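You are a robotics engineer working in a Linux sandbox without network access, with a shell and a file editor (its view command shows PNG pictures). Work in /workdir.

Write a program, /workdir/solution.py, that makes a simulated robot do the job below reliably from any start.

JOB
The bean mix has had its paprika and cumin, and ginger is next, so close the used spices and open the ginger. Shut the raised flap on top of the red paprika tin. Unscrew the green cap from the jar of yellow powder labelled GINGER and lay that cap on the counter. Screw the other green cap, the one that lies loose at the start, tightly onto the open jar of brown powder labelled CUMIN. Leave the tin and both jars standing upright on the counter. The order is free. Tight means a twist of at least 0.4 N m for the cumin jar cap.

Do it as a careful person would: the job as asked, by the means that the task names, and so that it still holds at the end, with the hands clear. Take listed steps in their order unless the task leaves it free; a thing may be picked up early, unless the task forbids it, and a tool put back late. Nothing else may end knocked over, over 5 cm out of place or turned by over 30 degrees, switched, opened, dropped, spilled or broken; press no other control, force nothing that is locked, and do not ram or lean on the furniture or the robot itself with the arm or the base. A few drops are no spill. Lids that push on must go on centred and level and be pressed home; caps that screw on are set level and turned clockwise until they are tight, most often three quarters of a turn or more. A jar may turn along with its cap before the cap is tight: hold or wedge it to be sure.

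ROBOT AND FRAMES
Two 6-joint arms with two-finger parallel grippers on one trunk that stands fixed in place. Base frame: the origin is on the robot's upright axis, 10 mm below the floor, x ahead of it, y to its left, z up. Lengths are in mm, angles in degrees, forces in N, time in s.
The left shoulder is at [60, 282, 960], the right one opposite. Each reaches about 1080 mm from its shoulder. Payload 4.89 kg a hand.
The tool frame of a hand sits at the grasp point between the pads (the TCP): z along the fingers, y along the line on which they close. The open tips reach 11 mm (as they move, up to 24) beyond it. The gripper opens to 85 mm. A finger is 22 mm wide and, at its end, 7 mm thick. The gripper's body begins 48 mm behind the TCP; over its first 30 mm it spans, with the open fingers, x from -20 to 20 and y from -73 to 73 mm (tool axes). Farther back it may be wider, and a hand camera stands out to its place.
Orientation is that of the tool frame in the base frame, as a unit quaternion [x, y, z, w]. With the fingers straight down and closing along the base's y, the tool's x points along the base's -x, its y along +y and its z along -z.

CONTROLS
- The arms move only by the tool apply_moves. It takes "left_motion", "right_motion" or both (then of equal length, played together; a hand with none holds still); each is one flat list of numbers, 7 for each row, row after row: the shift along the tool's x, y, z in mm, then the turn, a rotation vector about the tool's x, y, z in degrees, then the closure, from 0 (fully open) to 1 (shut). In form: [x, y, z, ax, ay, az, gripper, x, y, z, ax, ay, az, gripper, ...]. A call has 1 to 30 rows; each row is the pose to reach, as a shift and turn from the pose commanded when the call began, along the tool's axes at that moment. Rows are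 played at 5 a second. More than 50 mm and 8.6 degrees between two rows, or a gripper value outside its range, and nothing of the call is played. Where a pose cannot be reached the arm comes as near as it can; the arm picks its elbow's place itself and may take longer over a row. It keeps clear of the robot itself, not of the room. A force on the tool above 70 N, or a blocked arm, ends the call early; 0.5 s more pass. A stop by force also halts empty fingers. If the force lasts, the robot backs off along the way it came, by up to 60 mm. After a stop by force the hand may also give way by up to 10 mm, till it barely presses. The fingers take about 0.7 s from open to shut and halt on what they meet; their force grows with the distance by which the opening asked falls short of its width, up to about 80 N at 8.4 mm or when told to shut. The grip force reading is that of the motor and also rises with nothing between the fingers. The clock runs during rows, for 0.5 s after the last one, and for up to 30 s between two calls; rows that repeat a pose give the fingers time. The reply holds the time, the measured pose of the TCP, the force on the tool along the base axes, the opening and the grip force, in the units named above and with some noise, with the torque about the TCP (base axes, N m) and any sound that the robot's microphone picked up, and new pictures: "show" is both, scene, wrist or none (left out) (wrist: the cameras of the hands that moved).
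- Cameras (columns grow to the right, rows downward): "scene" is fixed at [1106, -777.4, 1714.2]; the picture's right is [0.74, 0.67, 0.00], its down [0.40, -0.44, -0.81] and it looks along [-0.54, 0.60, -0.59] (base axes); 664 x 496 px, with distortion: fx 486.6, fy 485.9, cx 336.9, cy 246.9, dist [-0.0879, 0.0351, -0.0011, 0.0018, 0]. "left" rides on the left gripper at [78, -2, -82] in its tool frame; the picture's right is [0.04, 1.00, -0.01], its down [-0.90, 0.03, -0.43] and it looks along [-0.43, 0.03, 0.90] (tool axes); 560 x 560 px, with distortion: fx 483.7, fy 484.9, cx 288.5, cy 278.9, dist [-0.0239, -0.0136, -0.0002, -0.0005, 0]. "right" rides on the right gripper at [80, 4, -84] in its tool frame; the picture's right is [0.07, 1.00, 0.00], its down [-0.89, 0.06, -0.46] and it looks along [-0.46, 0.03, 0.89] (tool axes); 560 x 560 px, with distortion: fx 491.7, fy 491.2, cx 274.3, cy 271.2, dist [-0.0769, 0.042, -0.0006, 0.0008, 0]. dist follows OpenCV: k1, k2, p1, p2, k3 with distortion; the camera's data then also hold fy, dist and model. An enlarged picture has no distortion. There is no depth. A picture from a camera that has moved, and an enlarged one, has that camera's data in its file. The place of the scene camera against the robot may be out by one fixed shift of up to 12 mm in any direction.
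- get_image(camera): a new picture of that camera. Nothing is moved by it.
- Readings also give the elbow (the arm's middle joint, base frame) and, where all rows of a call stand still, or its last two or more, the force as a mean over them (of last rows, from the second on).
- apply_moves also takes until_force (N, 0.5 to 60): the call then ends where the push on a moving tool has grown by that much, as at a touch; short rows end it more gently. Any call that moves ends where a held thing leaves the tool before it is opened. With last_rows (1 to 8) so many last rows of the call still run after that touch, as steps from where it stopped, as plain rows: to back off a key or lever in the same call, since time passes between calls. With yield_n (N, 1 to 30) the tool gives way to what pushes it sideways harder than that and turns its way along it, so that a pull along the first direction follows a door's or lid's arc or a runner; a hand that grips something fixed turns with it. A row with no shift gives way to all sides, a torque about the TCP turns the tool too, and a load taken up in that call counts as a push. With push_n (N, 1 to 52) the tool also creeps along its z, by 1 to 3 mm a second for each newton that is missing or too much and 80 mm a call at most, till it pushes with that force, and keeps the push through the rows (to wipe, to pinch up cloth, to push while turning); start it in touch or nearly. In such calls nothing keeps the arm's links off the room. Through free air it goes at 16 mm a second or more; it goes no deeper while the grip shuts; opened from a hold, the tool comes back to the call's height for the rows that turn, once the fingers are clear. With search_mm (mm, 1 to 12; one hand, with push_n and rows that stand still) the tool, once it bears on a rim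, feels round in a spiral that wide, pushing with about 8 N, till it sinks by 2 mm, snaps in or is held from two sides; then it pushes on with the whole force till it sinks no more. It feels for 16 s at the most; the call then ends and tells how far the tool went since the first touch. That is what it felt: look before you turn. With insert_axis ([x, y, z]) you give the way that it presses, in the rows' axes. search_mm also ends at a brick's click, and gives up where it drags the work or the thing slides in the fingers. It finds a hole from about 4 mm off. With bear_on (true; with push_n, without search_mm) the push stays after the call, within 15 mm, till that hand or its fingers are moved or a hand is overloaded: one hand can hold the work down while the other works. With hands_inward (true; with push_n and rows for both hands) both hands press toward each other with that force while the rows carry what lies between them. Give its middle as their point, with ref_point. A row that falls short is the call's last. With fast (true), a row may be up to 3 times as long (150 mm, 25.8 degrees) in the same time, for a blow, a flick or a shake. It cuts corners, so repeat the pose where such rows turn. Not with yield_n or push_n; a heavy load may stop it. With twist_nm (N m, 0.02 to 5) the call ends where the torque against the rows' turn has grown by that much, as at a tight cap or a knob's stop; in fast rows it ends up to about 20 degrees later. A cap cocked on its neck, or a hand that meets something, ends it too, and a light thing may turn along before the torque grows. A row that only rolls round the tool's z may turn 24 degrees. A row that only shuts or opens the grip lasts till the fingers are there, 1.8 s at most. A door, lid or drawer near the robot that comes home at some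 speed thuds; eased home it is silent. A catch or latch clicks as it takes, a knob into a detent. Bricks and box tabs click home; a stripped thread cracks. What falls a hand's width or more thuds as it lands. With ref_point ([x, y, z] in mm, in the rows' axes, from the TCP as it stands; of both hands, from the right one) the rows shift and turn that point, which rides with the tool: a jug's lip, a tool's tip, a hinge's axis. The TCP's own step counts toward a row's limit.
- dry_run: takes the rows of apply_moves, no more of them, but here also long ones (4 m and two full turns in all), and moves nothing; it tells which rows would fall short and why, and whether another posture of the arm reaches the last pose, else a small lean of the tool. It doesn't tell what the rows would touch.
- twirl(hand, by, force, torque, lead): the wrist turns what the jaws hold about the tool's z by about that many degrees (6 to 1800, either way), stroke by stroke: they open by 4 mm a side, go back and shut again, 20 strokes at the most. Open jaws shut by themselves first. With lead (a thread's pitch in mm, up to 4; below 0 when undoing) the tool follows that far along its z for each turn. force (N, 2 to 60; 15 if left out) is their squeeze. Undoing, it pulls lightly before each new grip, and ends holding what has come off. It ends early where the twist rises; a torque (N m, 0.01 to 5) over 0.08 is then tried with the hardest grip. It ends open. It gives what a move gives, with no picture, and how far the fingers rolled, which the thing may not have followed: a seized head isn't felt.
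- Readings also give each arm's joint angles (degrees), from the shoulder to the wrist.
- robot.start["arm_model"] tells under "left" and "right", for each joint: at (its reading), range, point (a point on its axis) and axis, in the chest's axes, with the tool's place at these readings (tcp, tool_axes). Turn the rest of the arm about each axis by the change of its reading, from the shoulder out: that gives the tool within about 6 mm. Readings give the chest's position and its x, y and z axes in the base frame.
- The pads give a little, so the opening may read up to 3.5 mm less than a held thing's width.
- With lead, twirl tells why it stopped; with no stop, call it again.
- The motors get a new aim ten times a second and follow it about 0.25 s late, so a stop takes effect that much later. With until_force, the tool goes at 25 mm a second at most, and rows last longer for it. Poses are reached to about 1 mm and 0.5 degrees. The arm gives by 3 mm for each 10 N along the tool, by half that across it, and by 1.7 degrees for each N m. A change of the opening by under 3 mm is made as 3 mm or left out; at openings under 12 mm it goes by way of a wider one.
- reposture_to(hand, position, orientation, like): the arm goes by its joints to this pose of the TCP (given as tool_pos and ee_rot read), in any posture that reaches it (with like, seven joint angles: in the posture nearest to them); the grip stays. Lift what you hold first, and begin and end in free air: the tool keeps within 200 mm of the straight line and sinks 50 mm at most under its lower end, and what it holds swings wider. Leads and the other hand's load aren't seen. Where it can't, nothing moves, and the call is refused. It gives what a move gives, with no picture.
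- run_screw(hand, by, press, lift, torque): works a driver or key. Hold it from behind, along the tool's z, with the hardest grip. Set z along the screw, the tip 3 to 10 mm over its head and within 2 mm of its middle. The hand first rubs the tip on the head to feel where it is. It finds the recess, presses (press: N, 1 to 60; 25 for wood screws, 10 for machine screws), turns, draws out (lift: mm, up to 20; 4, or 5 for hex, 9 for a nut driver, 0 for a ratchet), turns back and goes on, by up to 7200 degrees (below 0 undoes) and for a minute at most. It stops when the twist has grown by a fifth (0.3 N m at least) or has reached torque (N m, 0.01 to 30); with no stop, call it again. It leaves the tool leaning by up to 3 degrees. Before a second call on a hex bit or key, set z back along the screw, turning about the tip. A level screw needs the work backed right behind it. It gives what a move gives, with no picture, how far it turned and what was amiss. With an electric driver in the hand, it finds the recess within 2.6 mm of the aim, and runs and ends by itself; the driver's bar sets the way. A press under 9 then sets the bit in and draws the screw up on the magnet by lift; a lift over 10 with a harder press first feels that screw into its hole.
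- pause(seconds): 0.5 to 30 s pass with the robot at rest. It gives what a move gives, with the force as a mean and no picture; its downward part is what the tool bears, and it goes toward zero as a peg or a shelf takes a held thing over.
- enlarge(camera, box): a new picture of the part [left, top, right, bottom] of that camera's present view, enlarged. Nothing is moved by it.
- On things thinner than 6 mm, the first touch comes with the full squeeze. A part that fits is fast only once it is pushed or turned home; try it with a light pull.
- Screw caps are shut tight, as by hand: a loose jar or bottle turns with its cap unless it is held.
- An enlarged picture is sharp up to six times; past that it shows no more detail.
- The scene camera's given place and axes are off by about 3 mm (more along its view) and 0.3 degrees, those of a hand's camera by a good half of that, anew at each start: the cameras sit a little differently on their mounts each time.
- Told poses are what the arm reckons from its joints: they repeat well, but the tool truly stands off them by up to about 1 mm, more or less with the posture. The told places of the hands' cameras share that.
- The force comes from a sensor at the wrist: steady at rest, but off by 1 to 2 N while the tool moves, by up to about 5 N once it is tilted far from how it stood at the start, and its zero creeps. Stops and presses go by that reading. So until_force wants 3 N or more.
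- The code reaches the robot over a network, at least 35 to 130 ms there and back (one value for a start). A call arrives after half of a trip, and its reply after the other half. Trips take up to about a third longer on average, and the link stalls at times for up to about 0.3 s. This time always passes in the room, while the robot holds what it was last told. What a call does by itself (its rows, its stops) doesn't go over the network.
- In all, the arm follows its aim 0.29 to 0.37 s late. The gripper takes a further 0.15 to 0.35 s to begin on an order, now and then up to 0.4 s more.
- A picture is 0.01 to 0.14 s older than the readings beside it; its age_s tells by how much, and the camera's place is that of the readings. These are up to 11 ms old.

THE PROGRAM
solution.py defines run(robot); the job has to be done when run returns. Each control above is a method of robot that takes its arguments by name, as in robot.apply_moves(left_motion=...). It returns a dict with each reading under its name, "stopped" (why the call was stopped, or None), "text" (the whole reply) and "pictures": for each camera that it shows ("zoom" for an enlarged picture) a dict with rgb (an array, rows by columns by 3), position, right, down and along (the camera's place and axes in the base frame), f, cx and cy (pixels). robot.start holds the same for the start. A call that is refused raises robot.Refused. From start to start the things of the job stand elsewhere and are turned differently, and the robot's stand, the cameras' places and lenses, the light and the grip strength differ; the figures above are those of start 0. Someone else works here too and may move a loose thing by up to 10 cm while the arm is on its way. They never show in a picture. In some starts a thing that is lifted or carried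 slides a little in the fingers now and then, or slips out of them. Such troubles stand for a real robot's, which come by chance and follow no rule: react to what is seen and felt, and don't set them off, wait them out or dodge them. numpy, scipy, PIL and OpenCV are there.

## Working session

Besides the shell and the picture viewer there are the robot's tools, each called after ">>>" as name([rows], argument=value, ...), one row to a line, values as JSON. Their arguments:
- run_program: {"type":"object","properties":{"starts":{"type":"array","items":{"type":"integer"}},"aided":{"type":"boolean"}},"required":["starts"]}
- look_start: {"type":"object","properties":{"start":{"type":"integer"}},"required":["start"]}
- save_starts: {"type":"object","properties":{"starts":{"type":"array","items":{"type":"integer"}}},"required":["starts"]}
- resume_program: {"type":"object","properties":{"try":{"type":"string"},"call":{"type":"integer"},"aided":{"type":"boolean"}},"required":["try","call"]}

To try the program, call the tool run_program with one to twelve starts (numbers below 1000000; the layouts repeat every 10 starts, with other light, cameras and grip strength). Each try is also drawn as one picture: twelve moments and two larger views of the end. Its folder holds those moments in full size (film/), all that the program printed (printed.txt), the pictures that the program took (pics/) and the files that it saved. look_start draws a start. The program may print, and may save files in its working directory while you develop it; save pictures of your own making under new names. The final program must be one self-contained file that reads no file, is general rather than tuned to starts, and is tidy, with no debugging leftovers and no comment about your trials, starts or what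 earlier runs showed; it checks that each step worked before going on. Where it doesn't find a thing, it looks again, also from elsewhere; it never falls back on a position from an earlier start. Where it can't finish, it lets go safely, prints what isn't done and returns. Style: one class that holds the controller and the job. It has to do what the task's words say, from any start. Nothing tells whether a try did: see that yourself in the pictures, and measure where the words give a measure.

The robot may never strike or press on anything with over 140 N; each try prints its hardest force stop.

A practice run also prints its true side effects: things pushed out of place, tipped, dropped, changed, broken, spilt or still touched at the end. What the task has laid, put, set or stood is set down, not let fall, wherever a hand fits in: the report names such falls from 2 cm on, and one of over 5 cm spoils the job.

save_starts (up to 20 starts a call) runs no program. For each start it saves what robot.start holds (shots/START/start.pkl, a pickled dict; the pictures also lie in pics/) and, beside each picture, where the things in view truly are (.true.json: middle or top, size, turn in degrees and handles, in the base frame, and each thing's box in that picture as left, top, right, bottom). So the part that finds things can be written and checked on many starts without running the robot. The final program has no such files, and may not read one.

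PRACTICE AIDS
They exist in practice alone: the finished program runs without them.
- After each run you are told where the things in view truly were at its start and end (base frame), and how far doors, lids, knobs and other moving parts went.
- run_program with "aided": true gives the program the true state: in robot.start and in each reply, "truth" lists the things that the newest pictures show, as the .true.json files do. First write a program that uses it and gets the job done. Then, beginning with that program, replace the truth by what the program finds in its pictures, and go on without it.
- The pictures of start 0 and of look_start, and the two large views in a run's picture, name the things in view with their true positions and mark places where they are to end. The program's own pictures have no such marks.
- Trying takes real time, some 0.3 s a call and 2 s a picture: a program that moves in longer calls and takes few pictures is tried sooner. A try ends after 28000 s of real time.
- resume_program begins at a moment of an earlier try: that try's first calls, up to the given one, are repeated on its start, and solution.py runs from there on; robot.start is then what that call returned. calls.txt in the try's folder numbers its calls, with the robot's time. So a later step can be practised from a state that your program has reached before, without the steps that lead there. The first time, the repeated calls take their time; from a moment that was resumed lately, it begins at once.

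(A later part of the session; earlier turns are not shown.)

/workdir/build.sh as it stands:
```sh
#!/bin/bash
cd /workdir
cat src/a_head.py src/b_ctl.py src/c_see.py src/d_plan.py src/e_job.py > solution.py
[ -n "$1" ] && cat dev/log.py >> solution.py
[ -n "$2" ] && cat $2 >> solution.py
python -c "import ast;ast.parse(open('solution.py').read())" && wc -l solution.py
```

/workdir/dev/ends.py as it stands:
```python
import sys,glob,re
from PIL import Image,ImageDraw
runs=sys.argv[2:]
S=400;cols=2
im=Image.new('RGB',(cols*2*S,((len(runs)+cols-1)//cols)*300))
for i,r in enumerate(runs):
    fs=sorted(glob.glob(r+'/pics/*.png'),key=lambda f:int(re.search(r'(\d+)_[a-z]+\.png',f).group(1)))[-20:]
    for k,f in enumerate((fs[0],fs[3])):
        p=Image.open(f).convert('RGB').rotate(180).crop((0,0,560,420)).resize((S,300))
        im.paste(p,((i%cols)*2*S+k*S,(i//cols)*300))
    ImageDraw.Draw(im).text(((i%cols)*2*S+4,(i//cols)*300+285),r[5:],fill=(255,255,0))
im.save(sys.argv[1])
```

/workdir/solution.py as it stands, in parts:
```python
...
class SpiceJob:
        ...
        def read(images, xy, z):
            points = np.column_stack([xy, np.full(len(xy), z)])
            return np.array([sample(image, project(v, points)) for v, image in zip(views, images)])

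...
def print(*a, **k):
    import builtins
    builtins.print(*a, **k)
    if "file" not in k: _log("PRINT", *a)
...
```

```bash
cd /workdir && for s in 12 16 17; do echo == $s; sed -n '/DROP from/,$p' runs/023_start$s/log.txt | grep -E "PRINT|touch_down|lay_cap/jaws|grasp" | sed 's/open_ginger\/fetch_cap\///' | cut -c1-125; done; for s in 12 16 17; do echo == 022 $s; sed -n '/DROP from/,$p' runs/022_start$s/log.txt | grep -E "touch_down" | sed 's/open_ginger\/fetch_cap\///' | cut -c1-125; done
```

```text
== 12
PRINT DROP from 119
PRINT open_ginger: the cap slipped out
307  544.9 pick_cap/touch_down r [772.2, -189.2, 921.1] F [0.2, -0.2, 0.8] Tz 0.03 w 62.4 q6 17.6 stopped in row 10 (right ha
309  547.4 pick_cap/grasp/jaws r [771.5, -190.2, 927.5] F [0.0, -0.8, -0.8] Tz 0.0 w 51.2 q6 17.5 
310  549.6 pick_cap/grasp/jaws r [771.5, -190.2, 927.6] F [0.0, -0.3, -0.4] Tz 0.0 w 45.1 q6 17.5 
314  562.6 lay_cap/touch_down r [745.8, -382.5, 927.0] F [0.3, -0.1, 0.6] Tz 0.03 w 45.1 q6 62.0 stopped in row 12 (right han
315  564.3 lay_cap/jaws r [745.8, -382.5, 927.0] F [0.2, 0.2, 0.1] Tz 0.03 w 62.4 q6 62.0 
317  570.6 tip_cap/grasp/jaws r [748.4, -390.0, 928.9] F [1.1, 0.6, 1.6] Tz 0.13 w 51.2 q6 39.8 
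318  573.1 tip_cap/grasp/jaws r [748.4, -390.1, 929.0] F [0.8, 0.2, 1.7] Tz 0.1 w 45.1 q6 39.8 
322  585.0 tip_cap/lay_cap/touch_down r [742.5, -374.4, 932.5] F [1.6, -0.5, -0.6] Tz -0.07 w 45.1 q6 71.1 stopped in row 8 (
323  586.7 tip_cap/lay_cap/jaws r [742.5, -374.4, 932.5] F [1.7, -0.9, -0.9] Tz -0.08 w 62.4 q6 71.1 
325  593.1 tip_cap/grasp/jaws r [755.4, -408.7, 932.5] F [0.1, 0.8, 1.9] Tz 0.05 w 51.2 q6 38.8 
326  595.3 tip_cap/grasp/jaws r [755.4, -408.7, 932.5] F [0.4, 0.4, 1.9] Tz 0.07 w 46.1 q6 38.8 
330  607.3 tip_cap/lay_cap/touch_down r [743.0, -374.4, 931.2] F [1.3, -0.5, -0.2] Tz -0.02 w 45.4 q6 71.2 stopped in row 10 
331  608.9 tip_cap/lay_cap/jaws r [743.0, -374.4, 931.2] F [1.3, -0.9, -0.7] Tz -0.04 w 62.7 q6 71.2 
PRINT All done.
== 16
PRINT DROP from 120
PRINT open_ginger: the cap slipped out
261  460.0 pick_cap/touch_down r [806.5, -93.6, 913.4] F [0.7, 0.7, 0.4] Tz 0.07 w 62.0 q6 69.1 stopped in row 9 (right hand)
263  462.4 pick_cap/grasp/jaws r [807.4, -93.6, 919.7] F [1.0, 1.1, -0.8] Tz 0.09 w 50.7 q6 69.4 
264  464.6 pick_cap/grasp/jaws r [807.3, -94.1, 919.9] F [0.6, 0.8, -0.3] Tz 0.05 w 45.2 q6 69.3 
269  479.2 lay_cap/touch_down r [835.7, -411.7, 918.3] F [0.9, 0.8, 0.5] Tz 0.08 w 45.2 q6 66.1 stopped in row 11 (right hand
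270  480.8 lay_cap/jaws r [835.7, -411.7, 918.3] F [0.9, 0.7, -0.5] Tz 0.07 w 62.0 q6 66.1 
272  487.1 tip_cap/grasp/jaws r [836.5, -416.3, 917.4] F [2.2, 0.3, -2.5] Tz 0.25 w 51.1 q6 50.1 
273  488.9 tip_cap/grasp/jaws r [836.5, -416.4, 917.5] F [2.6, 0.4, -2.2] Tz 0.29 w 45.6 q6 50.1 
277  500.0 tip_cap/lay_cap/touch_down r [833.8, -401.2, 925.5] F [-1.9, 0.4, 3.2] Tz 0.24 w 45.6 q6 81.7 stopped in row 4 (ri
278  501.5 tip_cap/lay_cap/jaws r [833.8, -401.2, 925.5] F [-2.2, 0.6, 2.3] Tz 0.23 w 62.0 q6 81.7 
280  507.8 tip_cap/grasp/jaws r [840.1, -437.9, 925.0] F [2.3, 0.5, -1.9] Tz 0.28 w 51.1 q6 48.5 
281  510.1 tip_cap/grasp/jaws r [840.1, -437.9, 925.0] F [2.7, 0.6, -1.7] Tz 0.32 w 46.4 q6 48.5 
285  521.0 tip_cap/lay_cap/touch_down r [833.8, -400.9, 926.1] F [-1.1, 0.9, 3.2] Tz 0.11 w 46.0 q6 82.2 stopped in row 4 (ri
286  522.6 tip_cap/lay_cap/jaws r [833.8, -400.9, 926.1] F [-1.5, 0.5, 2.4] Tz 0.15 w 62.8 q6 82.2 
PRINT All done.
== 17
PRINT DROP from 89
PRINT open_ginger: the cap slipped out
311  541.4 pick_cap/touch_down r [861.6, -271.9, 917.8] F [0.2, 0.5, 2.1] Tz 0.01 w 62.4 q6 149.8 stopped in row 7 (right han
313  543.8 pick_cap/grasp/jaws r [861.6, -271.7, 923.9] F [-0.2, 0.5, -0.3] Tz -0.02 w 51.2 q6 149.8 
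314  546.2 pick_cap/grasp/jaws r [861.6, -271.7, 924.0] F [-0.1, 0.9, -0.4] Tz -0.02 w 45.2 q6 149.8 
318  556.2 lay_cap/touch_down r [858.2, -407.8, 924.1] F [0.9, 1.1, 0.9] Tz 0.06 w 45.2 q6 76.4 stopped in row 9 (right hand)
319  557.7 lay_cap/jaws r [858.2, -407.8, 924.1] F [1.0, 0.9, 0.1] Tz 0.06 w 62.4 q6 76.4 
321  563.9 tip_cap/grasp/jaws r [857.7, -412.3, 923.4] F [1.3, 0.7, 1.2] Tz 0.12 w 51.2 q6 61.5 
322  566.0 tip_cap/grasp/jaws r [857.7, -412.4, 923.4] F [0.6, 0.7, 4.3] Tz 0.08 w 45.2 q6 61.5 
326  577.9 tip_cap/lay_cap/touch_down r [857.1, -398.1, 928.2] F [0.9, 0.1, 1.9] Tz -0.04 w 45.2 q6 96.3 stopped in row 4 (ri
327  580.2 tip_cap/lay_cap/jaws r [857.2, -397.8, 929.2] F [0.4, -0.5, 0.5] Tz -0.03 w 62.0 q6 96.3 
329  586.4 tip_cap/grasp/jaws r [857.5, -434.5, 929.1] F [1.4, 2.1, 0.3] Tz 0.13 w 51.2 q6 59.8 
330  588.6 tip_cap/grasp/jaws r [857.5, -434.5, 929.1] F [1.2, 1.7, 0.5] Tz 0.12 w 46.5 q6 59.8 
334  600.7 tip_cap/lay_cap/touch_down r [858.2, -398.2, 920.9] F [0.1, -0.8, 2.3] Tz 0.04 w 45.2 q6 96.1 stopped in row 11 (r
335  602.2 tip_cap/lay_cap/jaws r [858.2, -398.2, 920.9] F [0.1, -0.2, 1.0] Tz 0.0 w 62.0 q6 96.1 
PRINT All done.
== 022 12
382  682.2 pick_cap/touch_down r [857.3, -37.6, 923.3] F [0.2, -0.2, 1.8] Tz 0.04 w 62.1 q6 82.4 stopped in row 10 (right han
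389  695.5 lay_cap/touch_down r [853.0, -67.4, 930.1] F [0.7, -0.2, 1.5] Tz 0.03 w 46.1 q6 80.5 stopped in row 10 (right hand
== 022 16
339  612.9 pick_cap/touch_down r [780.0, -197.2, 911.1] F [0.8, 1.0, 1.5] Tz 0.04 w 62.4 q6 -2.9 stopped in row 8 (right hand
346  627.8 lay_cap/touch_down r [866.9, -357.3, 918.0] F [0.3, 0.3, 1.6] Tz 0.03 w 46.4 q6 -34.9 stopped in row 9 (right hand
== 022 17
390  686.9 pick_cap/touch_down r [896.4, -281.2, 918.7] F [0.4, 1.4, 3.0] Tz -0.02 w 62.4 q6 138.4 stopped in row 7 (right ha
397  699.5 lay_cap/touch_down r [864.5, -331.5, 925.4] F [0.2, 1.4, 2.8] Tz -0.03 w 46.5 q6 134.6 stopped in row 7 (right han
```

```bash
cd /workdir && ./build.sh && awk 'length>120' solution.py; python - <<'EOF'
import ast,re,collections
s=open('/workdir/solution.py').read(); t=ast.parse(s)
words=collections.Counter(re.findall(r'[A-Za-z_]\w*',s))
for n in ast.walk(t):
    if isinstance(n,ast.FunctionDef):
        if words[n.name]<2: print('unused def',n.name)
        st={x.id for x in ast.walk(n) if isinstance(x,ast.Name) and isinstance(x.ctx,ast.Store)}|{a.arg for a in n.args.args}
        ld={x.id for x in ast.walk(n) if isinstance(x,ast.Name) and isinstance(x.ctx,ast.Load)}
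        if st-ld-{'_','self'}: print('unused local',n.name,st-ld)
for n in t.body:
    if isinstance(n,ast.Assign):
        for x in ast.walk(n.targets[0]):
            if isinstance(x,ast.Name) and words[x.id]<2: print('unused const',x.id)
print([l for l in s.splitlines() if re.search(r'open\(|pickle|truth|imwrite|\bstart \d|trial',l)])
EOF
cp solution.py dev/sol_v5.py; rm -rf dev/src_v5; cp -r src dev/src_v5; md5sum solution.py; timeout 200 python dev/mc.py "[1,2,7,1000,1011,1028]"
```

```text
1348 solution.py
unused def run
unused def __init__
[]
54a4f1be36549ed497b286147ac21045  solution.py
1 All done. {}
2 All done. {}
7 All done. {'move cumin': 1}
1000 All done. {}
1011 All done. {'move cumin': 1}
1028 All done. {}
```

>>> run_program(starts=[69,70,71,72,73,74,75,76,77,78,79,80])

```text
start 69: the program ran to its end; ended at 450 s after 261 calls; force stops 0; side effects: none; picture: runs/024_start69/film.png
truly, at the start (base frame, mm): paprika tin sift flap middle [857.0, -269.0, 1002.0], turned to 72.3 degrees (shut 0.0, open 105.0); ginger jar middle [821.0, -165.0, 952.0], turned 125.0 degrees; cumin jar middle [899.0, -78.0, 952.0], turned 37.0 degrees; ginger jar cap middle [821.0, -165.0, 998.0], turned 125.0 degrees; paprika tin pour flap middle [875.0, -289.0, 988.0], turned to -0.0 degrees (shut 0.0, open 105.0); paprika tin middle [862.0, -275.0, 944.0], turned -48.0 degrees
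truly, at the end (base frame, mm): paprika tin sift flap middle [848.0, -261.0, 988.0], turned to -0.0 degrees (shut 0.0, open 105.0); ginger jar middle [821.0, -164.0, 952.0], turned 125.0 degrees; cumin jar middle [798.0, 21.0, 952.0], turned 73.0 degrees
truly, parts that move: paprika tin sift flap turns from 0 (shut) to 105 (open) degrees: 72.3 at the start, -0 to 74.5 on the way, -0 at the end; paprika tin pour flap turns from 0 (shut) to 105 (open) degrees: -0 at the start, -0 to -0 on the way, -0 at the end; garlic grinder collar turns from 0 (shut) to 360 (open) degrees: -0 at the start, -0 to -0 on the way, -0 at the end; top drawer slides from 0 (shut) to 475 (open) mm: 0 at the start, 0 to 0 on the way, 0 at the end; second drawer slides from 0 (shut) to 475 (open) mm: 0 at the start, 0 to 0 on the way, 0 at the end
The cumin's cap is tight at 0.88 N m.
All done.

start 70: the program ran to its end; ended at 532 s after 308 calls; force stops 0; side effects: none; picture: runs/024_start70/film.png
truly, at the start (base frame, mm): paprika tin sift flap middle [861.0, -205.0, 1010.0], turned to 101.7 degrees (shut 0.0, open 105.0); ginger jar middle [749.0, 74.0, 960.0], turned -167.0 degrees; cumin jar middle [902.0, 216.0, 960.0], turned 154.0 degrees; ginger jar cap middle [749.0, 74.0, 1006.0], turned -167.0 degrees; cumin jar cap middle [802.0, 235.0, 917.0], turned -89.0 degrees
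truly, at the end (base frame, mm): paprika tin sift flap middle [870.0, -192.0, 996.0], turned to -0.0 degrees (shut 0.0, open 105.0); ginger jar middle [749.0, 75.0, 960.0], turned -167.0 degrees; cumin jar middle [751.0, 337.0, 960.0], turned 162.0 degrees; cumin jar cap middle [751.0, 337.0, 1006.0], turned 25.0 degrees
truly, parts that move: paprika tin sift flap turns from 0 (shut) to 105 (open) degrees: 101.7 at the start, -0 to 104.4 on the way, -0 at the end; paprika tin pour flap turns from 0 (shut) to 105 (open) degrees: -0 at the start, -0 to -0 on the way, -0 at the end; garlic grinder collar turns from 0 (shut) to 360 (open) degrees: -0 at the start, -0 to -0 on the way, -0 at the end; pantry cupboard drawer slides from 0 (shut) to 475 (open) mm: 0 at the start, 0 to 0 on the way, 0 at the end; top drawer slides from 0 (shut) to 475 (open) mm: 0 at the start, 0 to 0 on the way, 0 at the end; second drawer slides from 0 (shut) to 475 (open) mm: 0 at the start, 0 to 0 on the way, 0 at the end
The cumin's cap is tight at 0.85 N m.
All done.

start 71: the program ran to its end; ended at 446 s after 255 calls; force stops 0; side effects: none; picture: runs/024_start71/film.png
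truly, at the start (base frame, mm): paprika tin sift flap middle [857.0, -268.0, 996.0], turned to 91.6 degrees (shut 0.0, open 105.0); ginger jar middle [852.0, -110.0, 945.0], turned 2.0 degrees; cumin jar middle [809.0, 20.0, 945.0], turned -175.0 degrees; cumin jar cap middle [842.0, 165.0, 902.0], turned -92.0 degrees; paprika tin pour flap middle [875.0, -281.0, 981.0], turned to -0.0 degrees (shut 0.0, open 105.0)
truly, at the end (base frame, mm): paprika tin sift flap middle [844.0, -260.0, 981.0], turned to -0.0 degrees (shut 0.0, open 105.0); ginger jar middle [852.0, -110.0, 945.0], turned 2.0 degrees; cumin jar middle [810.0, 19.0, 945.0], turned -176.0 degrees
truly, parts that move: paprika tin sift flap turns from 0 (shut) to 105 (open) degrees: 91.6 at the start, -0 to 93.9 on the way, -0 at the end; paprika tin pour flap turns from 0 (shut) to 105 (open) degrees: -0 at the start, -0 to -0 on the way, -0 at the end; garlic grinder collar turns from 0 (shut) to 360 (open) degrees: -0 at the start, -0 to -0 on the way, -0 at the end; top drawer slides from 0 (shut) to 475 (open) mm: 0 at the start, 0 to 0 on the way, 0 at the end; second drawer slides from 0 (shut) to 475 (open) mm: 0 at the start, 0 to 0 on the way, 0 at the end; pantry cupboard drawer slides from 0 (shut) to 475 (open) mm: 0 at the start, 0 to 0 on the way, 0 at the end
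The cumin's cap is tight at 0.87 N m.
All done.

start 72: the program ran to its end; ended at 524 s after 306 calls; force stops 0; side effects: none; picture: runs/024_start72/film.png
truly, at the start (base frame, mm): paprika tin sift flap middle [840.0, -279.0, 1004.0], turned to 83.8 degrees (shut 0.0, open 105.0); ginger jar middle [727.0, -74.0, 953.0], turned -94.0 degrees; cumin jar middle [869.0, -30.0, 953.0], turned 59.0 degrees; ginger jar cap middle [727.0, -74.0, 999.0], turned -94.0 degrees; cumin jar cap middle [823.0, 152.0, 911.0], turned -94.0 degrees; paprika tin pour flap middle [859.0, -294.0, 990.0], turned to -0.0 degrees (shut 0.0, open 105.0); paprika tin middle [844.0, -282.0, 945.0], turned -39.0 degrees
truly, at the end (base frame, mm): paprika tin sift flap middle [831.0, -272.0, 990.0], turned to -0.0 degrees (shut 0.0, open 105.0); ginger jar middle [727.0, -75.0, 953.0], turned -94.0 degrees; cumin jar middle [780.0, 49.0, 953.0], turned 59.0 degrees
truly, parts that move: paprika tin sift flap turns from 0 (shut) to 105 (open) degrees: 83.8 at the start, -0 to 84.4 on the way, -0 at the end; paprika tin pour flap turns from 0 (shut) to 105 (open) degrees: -0 at the start, -0 to -0 on the way, -0 at the end; garlic grinder collar turns from 0 (shut) to 360 (open) degrees: -0 at the start, -0 to -0 on the way, -0 at the end; top drawer slides from 0 (shut) to 475 (open) mm: 0 at the start, 0 to 0 on the way, 0 at the end; second drawer slides from 0 (shut) to 475 (open) mm: 0 at the start, 0 to 0 on the way, 0 at the end; pantry cupboard drawer slides from 0 (shut) to 475 (open) mm: 0 at the start, 0 to 0 on the way, 0 at the end
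The cumin's cap is tight at 0.86 N m.
All done.

start 73: the program ran to its end; ended at 460 s after 267 calls; force stops 0; side effects: none; picture: runs/024_start73/film.png
truly, at the start (base frame, mm): paprika tin sift flap middle [881.0, -290.0, 996.0], turned to 98.6 degrees (shut 0.0, open 105.0); ginger jar middle [867.0, -121.0, 945.0], turned -48.0 degrees; cumin jar middle [781.0, -51.0, 945.0], turned 74.0 degrees; paprika tin pour flap middle [870.0, -306.0, 981.0], turned to -0.0 degrees (shut 0.0, open 105.0)
truly, at the end (base frame, mm): paprika tin sift flap middle [888.0, -280.0, 981.0], turned to -0.0 degrees (shut 0.0, open 105.0); ginger jar middle [838.0, -120.0, 945.0], turned -48.0 degrees; cumin jar middle [803.0, 17.0, 945.0], turned 74.0 degrees
truly, parts that move: paprika tin sift flap turns from 0 (shut) to 105 (open) degrees: 98.6 at the start, -0 to 100.1 on the way, -0 at the end; paprika tin pour flap turns from 0 (shut) to 105 (open) degrees: -0 at the start, -0 to -0 on the way, -0 at the end; garlic grinder collar turns from 0 (shut) to 360 (open) degrees: 0 at the start, 0 to 0 on the way, 0 at the end; black pepper grinder collar turns from 0 (shut) to 360 (open) degrees: -0 at the start, -0 to -0 on the way, -0 at the end; top drawer slides from 0 (shut) to 475 (open) mm: 0 at the start, 0 to 0 on the way, 0 at the end; second drawer slides from 0 (shut) to 475 (open) mm: 0 at the start, 0 to 0 on the way, 0 at the end; pantry cupboard drawer slides from 0 (shut) to 475 (open) mm: 0 at the start, 0 to 0 on the way, 0 at the end
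The cumin's cap is tight at 0.86 N m.
All done.

start 74: the program ran to its end; ended at 476 s after 265 calls; force stops 0; side effects: none; picture: runs/024_start74/film.png
truly, at the start (base frame, mm): paprika tin sift flap middle [857.0, -271.0, 1010.0], turned to 102.5 degrees (shut 0.0, open 105.0); ginger jar middle [897.0, -87.0, 960.0], turned -91.0 degrees; cumin jar middle [807.0, 99.0, 960.0], turned 4.0 degrees; cumin jar cap middle [875.0, 147.0, 917.0], turned -97.0 degrees; ginger jar cap middle [897.0, -87.0, 1006.0], turned -91.0 degrees; tumbler middle [874.0, 320.0, 955.0], turned 106.0 degrees
truly, at the end (base frame, mm): paprika tin sift flap middle [854.0, -254.0, 996.0], turned to -0.0 degrees (shut 0.0, open 105.0); ginger jar middle [818.0, -86.0, 960.0], turned -90.0 degrees; cumin jar middle [806.0, 59.0, 960.0], turned 2.0 degrees
truly, parts that move: paprika tin sift flap turns from 0 (shut) to 105 (open) degrees: 102.5 at the start, -0 to 104.2 on the way, -0 at the end; paprika tin pour flap turns from 0 (shut) to 105 (open) degrees: -0 at the start, -0 to -0 on the way, -0 at the end; garlic grinder collar turns from 0 (shut) to 360 (open) degrees: 0 at the start, 0 to 0 on the way, 0 at the end; black pepper grinder collar turns from 0 (shut) to 360 (open) degrees: 0 at the start, 0 to 0 on the way, 0 at the end; top drawer slides from 0 (shut) to 475 (open) mm: 0 at the start, 0 to 0 on the way, 0 at the end; second drawer slides from 0 (shut) to 475 (open) mm: 0 at the start, 0 to 0 on the way, 0 at the end; pantry cupboard drawer slides from 0 (shut) to 475 (open) mm: 0 at the start, 0 to 0 on the way, 0 at the end; third drawer slides from 0 (shut) to 475 (open) mm: 0 at the start, 0 to 0 on the way, 0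 at the end
The cumin's cap is tight at 0.65 N m.
All done.

start 75: the program ran to its end; ended at 453 s after 265 calls; force stops 0; side effects: none; picture: runs/024_start75/film.png
truly, at the start (base frame, mm): paprika tin sift flap middle [920.0, -138.0, 1002.0], turned to 70.0 degrees (shut 0.0, open 105.0); ginger jar middle [960.0, 11.0, 951.0], turned 11.0 degrees; cumin jar middle [939.0, 92.0, 951.0], turned 49.0 degrees; cumin jar cap middle [828.0, 273.0, 909.0], turned -84.0 degrees
truly, at the end (base frame, mm): paprika tin sift flap middle [913.0, -133.0, 988.0], turned to -0.0 degrees (shut 0.0, open 105.0); ginger jar middle [800.0, 31.0, 951.0], turned 12.0 degrees; cumin jar middle [838.0, 131.0, 951.0], turned 50.0 degrees
truly, parts that move: paprika tin sift flap turns from 0 (shut) to 105 (open) degrees: 70 at the start, -0 to 72.2 on the way, -0 at the end; paprika tin pour flap turns from 0 (shut) to 105 (open) degrees: -0 at the start, -0 to -0 on the way, -0 at the end; garlic grinder collar turns from 0 (shut) to 360 (open) degrees: -0 at the start, -0 to -0 on the way, -0 at the end; top drawer slides from 0 (shut) to 475 (open) mm: 0 at the start, 0 to 0 on the way, 0 at the end; second drawer slides from 0 (shut) to 475 (open) mm: 0 at the start, 0 to 0 on the way, 0 at the end; pantry cupboard drawer slides from 0 (shut) to 475 (open) mm: 0 at the start, 0 to 0 on the way, 0 at the end
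The cumin's cap is tight at 0.65 N m.
All done.

start 76: the program ran to its end; ended at 451 s after 259 calls; force stops 0; side effects: none; picture: runs/024_start76/film.png
truly, at the start (base frame, mm): paprika tin sift flap middle [924.0, -123.0, 994.0], turned to 96.3 degrees (shut 0.0, open 105.0); ginger jar middle [796.0, -29.0, 943.0], turned 79.0 degrees; cumin jar middle [914.0, 119.0, 943.0], turned -148.0 degrees; ginger jar cap middle [796.0, -29.0, 989.0], turned 79.0 degrees; can of kidney beans middle [914.0, -244.0, 948.0], turned -54.0 degrees; paprika tin pour flap middle [919.0, -143.0, 979.0], turned to -0.0 degrees (shut 0.0, open 105.0); paprika tin middle [923.0, -125.0, 935.0], turned -104.0 degrees; garlic grinder collar middle [1017.0, -242.0, 998.0], turned to -0.0 degrees (shut 0.0, open 360.0); cumin jar cap middle [845.0, 298.0, 901.0], turned -86.0 degrees; garlic grinder middle [1017.0, -242.0, 954.0], turned -63.0 degrees
truly, at the end (base frame, mm): paprika tin sift flap middle [926.0, -109.0, 979.0], turned to -0.0 degrees (shut 0.0, open 105.0); ginger jar middle [796.0, -29.0, 943.0], turned 79.0 degrees; cumin jar middle [845.0, 138.0, 943.0], turned -149.0 degrees
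truly, parts that move: paprika tin sift flap turns from 0 (shut) to 105 (open) degrees: 96.3 at the start, -0 to 98 on the way, -0 at the end; paprika tin pour flap turns from 0 (shut) to 105 (open) degrees: -0 at the start, -0 to -0 on the way, -0 at the end; garlic grinder collar turns from 0 (shut) to 360 (open) degrees: -0 at the start, -0 to -0 on the way, -0 at the end; top drawer slides from 0 (shut) to 475 (open) mm: 0 at the start, 0 to 0 on the way, 0 at the end; black pepper grinder collar turns from 0 (shut) to 360 (open) degrees: 0 at the start, 0 to 0 on the way, 0 at the end; second drawer slides from 0 (shut) to 475 (open) mm: 0 at the start, 0 to 0 on the way, 0 at the end
The cumin's cap is tight at 0.69 N m.
All done.

start 77: the program ran to its end; ended at 551 s after 310 calls; force stops 0; side effects: none; picture: runs/024_start77/film.png
truly, at the start (base frame, mm): paprika tin sift flap middle [926.0, -239.0, 998.0], turned to 78.2 degrees (shut 0.0, open 105.0); ginger jar middle [865.0, -110.0, 948.0], turned 31.0 degrees; cumin jar middle [954.0, 136.0, 948.0], turned -7.0 degrees; can of kidney beans middle [842.0, 41.0, 952.0], turned 50.0 degrees; cumin jar cap middle [892.0, 192.0, 905.0], turned -90.0 degrees
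truly, at the end (base frame, mm): paprika tin sift flap middle [916.0, -233.0, 984.0], turned to -0.0 degrees (shut 0.0, open 105.0); ginger jar middle [836.0, -120.0, 948.0], turned 23.0 degrees; cumin jar middle [824.0, 274.0, 948.0], turned -2.0 degrees; cumin jar cap middle [824.0, 274.0, 994.0], turned 10.0 degrees
truly, parts that move: paprika tin sift flap turns from 0 (shut) to 105 (open) degrees: 78.2 at the start, -0 to 80.5 on the way, -0 at the end; paprika tin pour flap turns from 0 (shut) to 105 (open) degrees: -0 at the start, -0 to -0 on the way, -0 at the end; garlic grinder collar turns from 0 (shut) to 360 (open) degrees: -0 at the start, -0 to -0 on the way, -0 at the end; top drawer slides from 0 (shut) to 475 (open) mm: 0 at the start, 0 to 0 on the way, 0 at the end; second drawer slides from 0 (shut) to 475 (open) mm: 0 at the start, 0 to 0 on the way, 0 at the end; pantry cupboard drawer slides from 0 (shut) to 475 (open) mm: 0 at the start, 0 to 0 on the way, 0 at the end
The cumin's cap is tight at 0.86 N m.
All done.

start 78: the program ran to its end; ended at 438 s after 254 calls; force stops 0; side effects: none; picture: runs/024_start78/film.png
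truly, at the start (base frame, mm): paprika tin sift flap middle [919.0, -235.0, 998.0], turned to 99.4 degrees (shut 0.0, open 105.0); ginger jar middle [843.0, -143.0, 947.0], turned -40.0 degrees; cumin jar middle [805.0, 111.0, 947.0], turned -154.0 degrees; lid middle [821.0, -427.0, 1178.0], turned -80.0 degrees; ginger jar cap middle [843.0, -143.0, 993.0], turned -40.0 degrees; olive oil bottle middle [821.0, -427.0, 1040.0], turned -80.0 degrees
truly, at the end (base frame, mm): paprika tin sift flap middle [911.0, -221.0, 983.0], turned to -0.0 degrees (shut 0.0, open 105.0); ginger jar middle [845.0, -142.0, 947.0], turned -39.0 degrees; cumin jar middle [805.0, 112.0, 947.0], turned -155.0 degrees; lid middle [821.0, -427.0, 1178.0], turned -80.0 degrees; olive oil bottle middle [821.0, -427.0, 1040.0], turned -80.0 degrees
truly, parts that move: paprika tin sift flap turns from 0 (shut) to 105 (open) degrees: 99.4 at the start, -0 to 100 on the way, -0 at the end; paprika tin pour flap turns from 0 (shut) to 105 (open) degrees: -0 at the start, -0 to -0 on the way, -0 at the end; garlic grinder collar turns from 0 (shut) to 360 (open) degrees: 0 at the start, 0 to 0 on the way, 0 at the end; top drawer slides from 0 (shut) to 475 (open) mm: 0 at the start, 0 to 0 on the way, 0 at the end; second drawer slides from 0 (shut) to 475 (open) mm: 0 at the start, 0 to 0 on the way, 0 at the end; pantry cupboard drawer slides from 0 (shut) to 475 (open) mm: 0 at the start, 0 to 0 on the way, 0 at the end
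The cumin's cap is tight at 0.73 N m.
All done.

start 79: the program ran to its end; ended at 480 s after 259 calls; force stops 0; side effects: none; picture: runs/024_start79/film.png
truly, at the start (base frame, mm): paprika tin sift flap middle [857.0, -269.0, 1002.0], turned to 72.3 degrees (shut 0.0, open 105.0); ginger jar middle [821.0, -165.0, 952.0], turned 125.0 degrees; cumin jar middle [899.0, -78.0, 952.0], turned 37.0 degrees; paprika tin pour flap middle [875.0, -289.0, 988.0], turned to -0.0 degrees (shut 0.0, open 105.0); paprika tin middle [862.0, -275.0, 944.0], turned -48.0 degrees; ginger jar cap middle [821.0, -165.0, 998.0], turned 125.0 degrees; pasta box middle [945.0, -460.0, 996.0], turned 165.0 degrees
truly, at the end (base frame, mm): paprika tin sift flap middle [850.0, -262.0, 988.0], turned to -0.0 degrees (shut 0.0, open 105.0); ginger jar middle [820.0, -166.0, 952.0], turned 125.0 degrees; cumin jar middle [800.0, 21.0, 952.0], turned 63.0 degrees
truly, parts that move: paprika tin sift flap turns from 0 (shut) to 105 (open) degrees: 72.3 at the start, -0 to 73.8 on the way, -0 at the end; paprika tin pour flap turns from 0 (shut) to 105 (open) degrees: -0 at the start, -0 to -0 on the way, -0 at the end; garlic grinder collar turns from 0 (shut) to 360 (open) degrees: -0 at the start, -0 to -0 on the way, -0 at the end; top drawer slides from 0 (shut) to 475 (open) mm: 0 at the start, 0 to 0 on the way, 0 at the end; second drawer slides from 0 (shut) to 475 (open) mm: 0 at the start, 0 to 0 on the way, 0 at the end
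The cumin's cap is tight at 0.66 N m.
All done.

start 80: the program ran to its end; ended at 536 s after 307 calls; force stops 0; side effects: none; picture: runs/024_start80/film.png
truly, at the start (base frame, mm): paprika tin sift flap middle [861.0, -205.0, 1010.0], turned to 101.7 degrees (shut 0.0, open 105.0); ginger jar middle [749.0, 74.0, 960.0], turned -167.0 degrees; cumin jar middle [902.0, 216.0, 960.0], turned 154.0 degrees; ginger jar cap middle [749.0, 74.0, 1006.0], turned -167.0 degrees
truly, at the end (base frame, mm): paprika tin sift flap middle [869.0, -191.0, 996.0], turned to -0.0 degrees (shut 0.0, open 105.0); ginger jar middle [749.0, 74.0, 960.0], turned -166.0 degrees; cumin jar middle [751.0, 336.0, 960.0], turned 161.0 degrees; cumin jar cap middle [751.0, 336.0, 1006.0], turned 26.0 degrees
truly, parts that move: paprika tin sift flap turns from 0 (shut) to 105 (open) degrees: 101.7 at the start, -0 to 104.1 on the way, -0 at the end; paprika tin pour flap turns from 0 (shut) to 105 (open) degrees: -0 at the start, -0 to -0 on the way, -0 at the end; garlic grinder collar turns from 0 (shut) to 360 (open) degrees: -0 at the start, -0 to -0 on the way, -0 at the end; top drawer slides from 0 (shut) to 475 (open) mm: 0 at the start, 0 to 0 on the way, 0 at the end; second drawer slides from 0 (shut) to 475 (open) mm: 0 at the start, 0 to 0 on the way, 0 at the end; pantry cupboard drawer slides from 0 (shut) to 475 (open) mm: 0 at the start, 0 to 0 on the way, 0 at the end
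The cumin's cap is tight at 0.88 N m.
All done.
```

```bash
cd /workdir && python dev/ends.py dev/end_a.png runs/024_start{69,70,71,72,73,74} && python dev/ends.py dev/end_b.png runs/024_start{75,76,77,78,79,80}; md5sum solution.py runs/024_start80/solution.py
```

```text
54a4f1be36549ed497b286147ac21045  solution.py
54a4f1be36549ed497b286147ac21045  runs/024_start80/solution.py
```

View /workdir/dev/end_a.png

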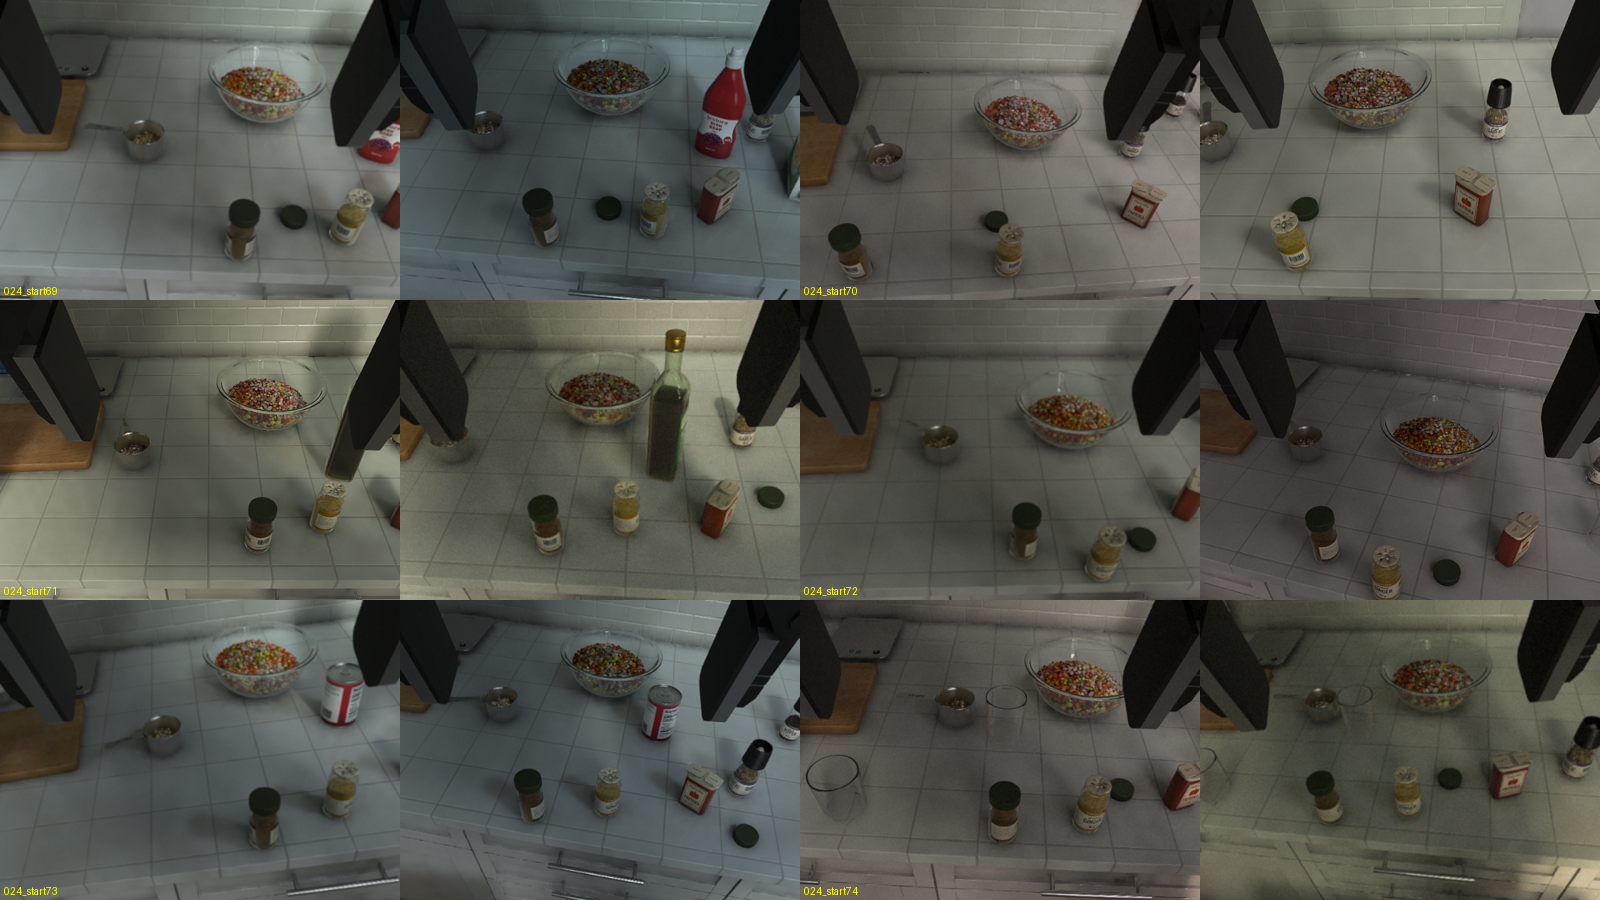

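View /workdir/dev/end_b.png

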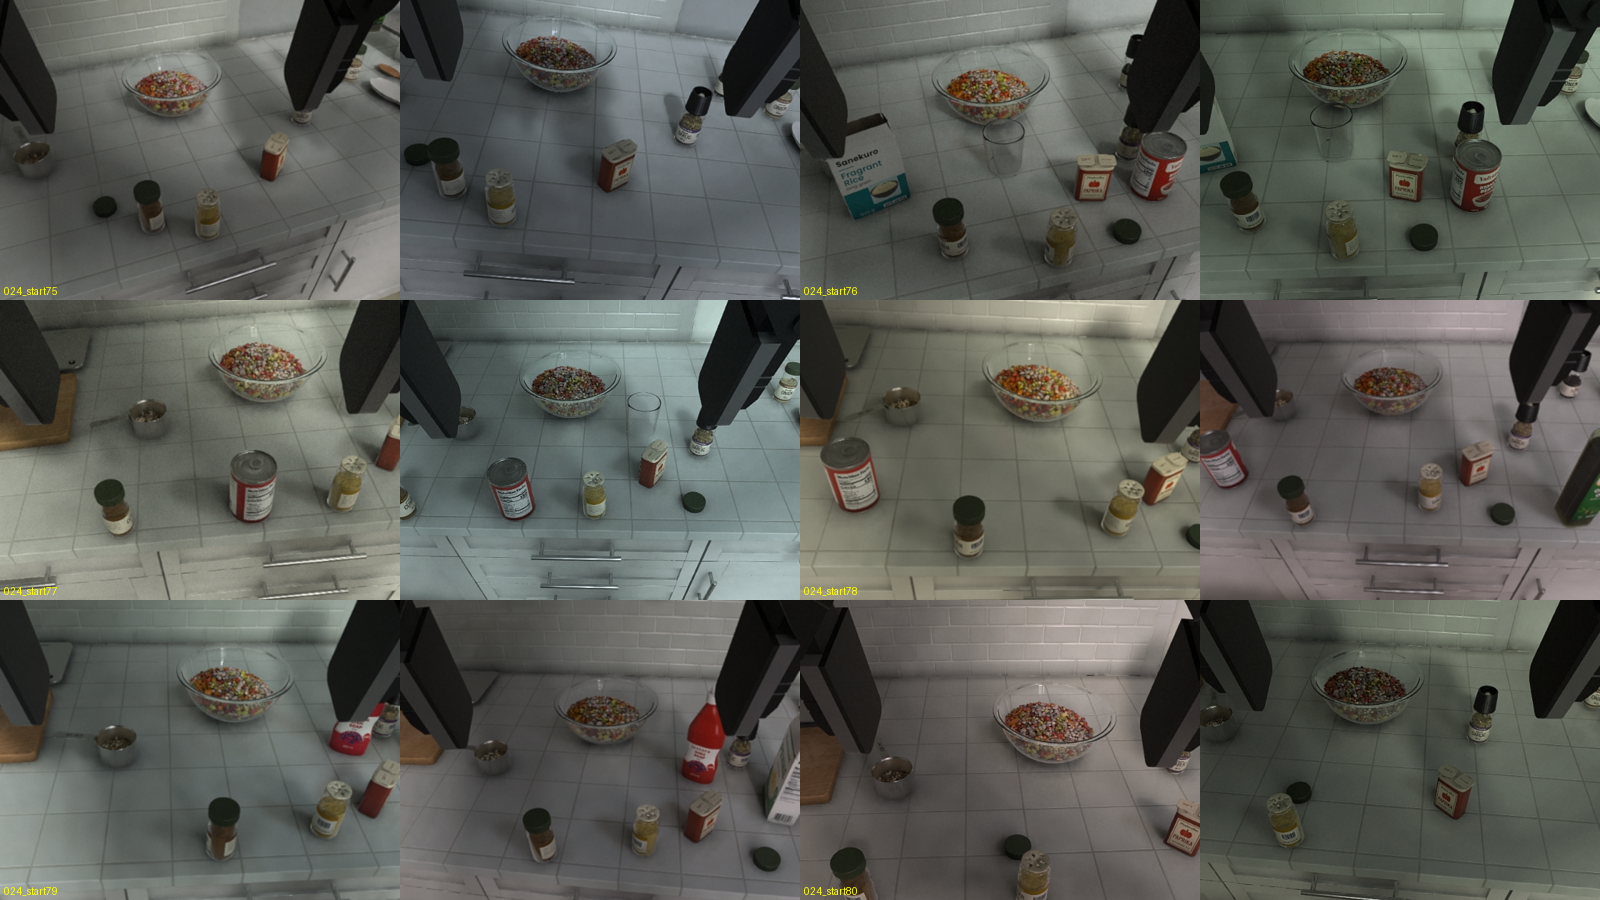

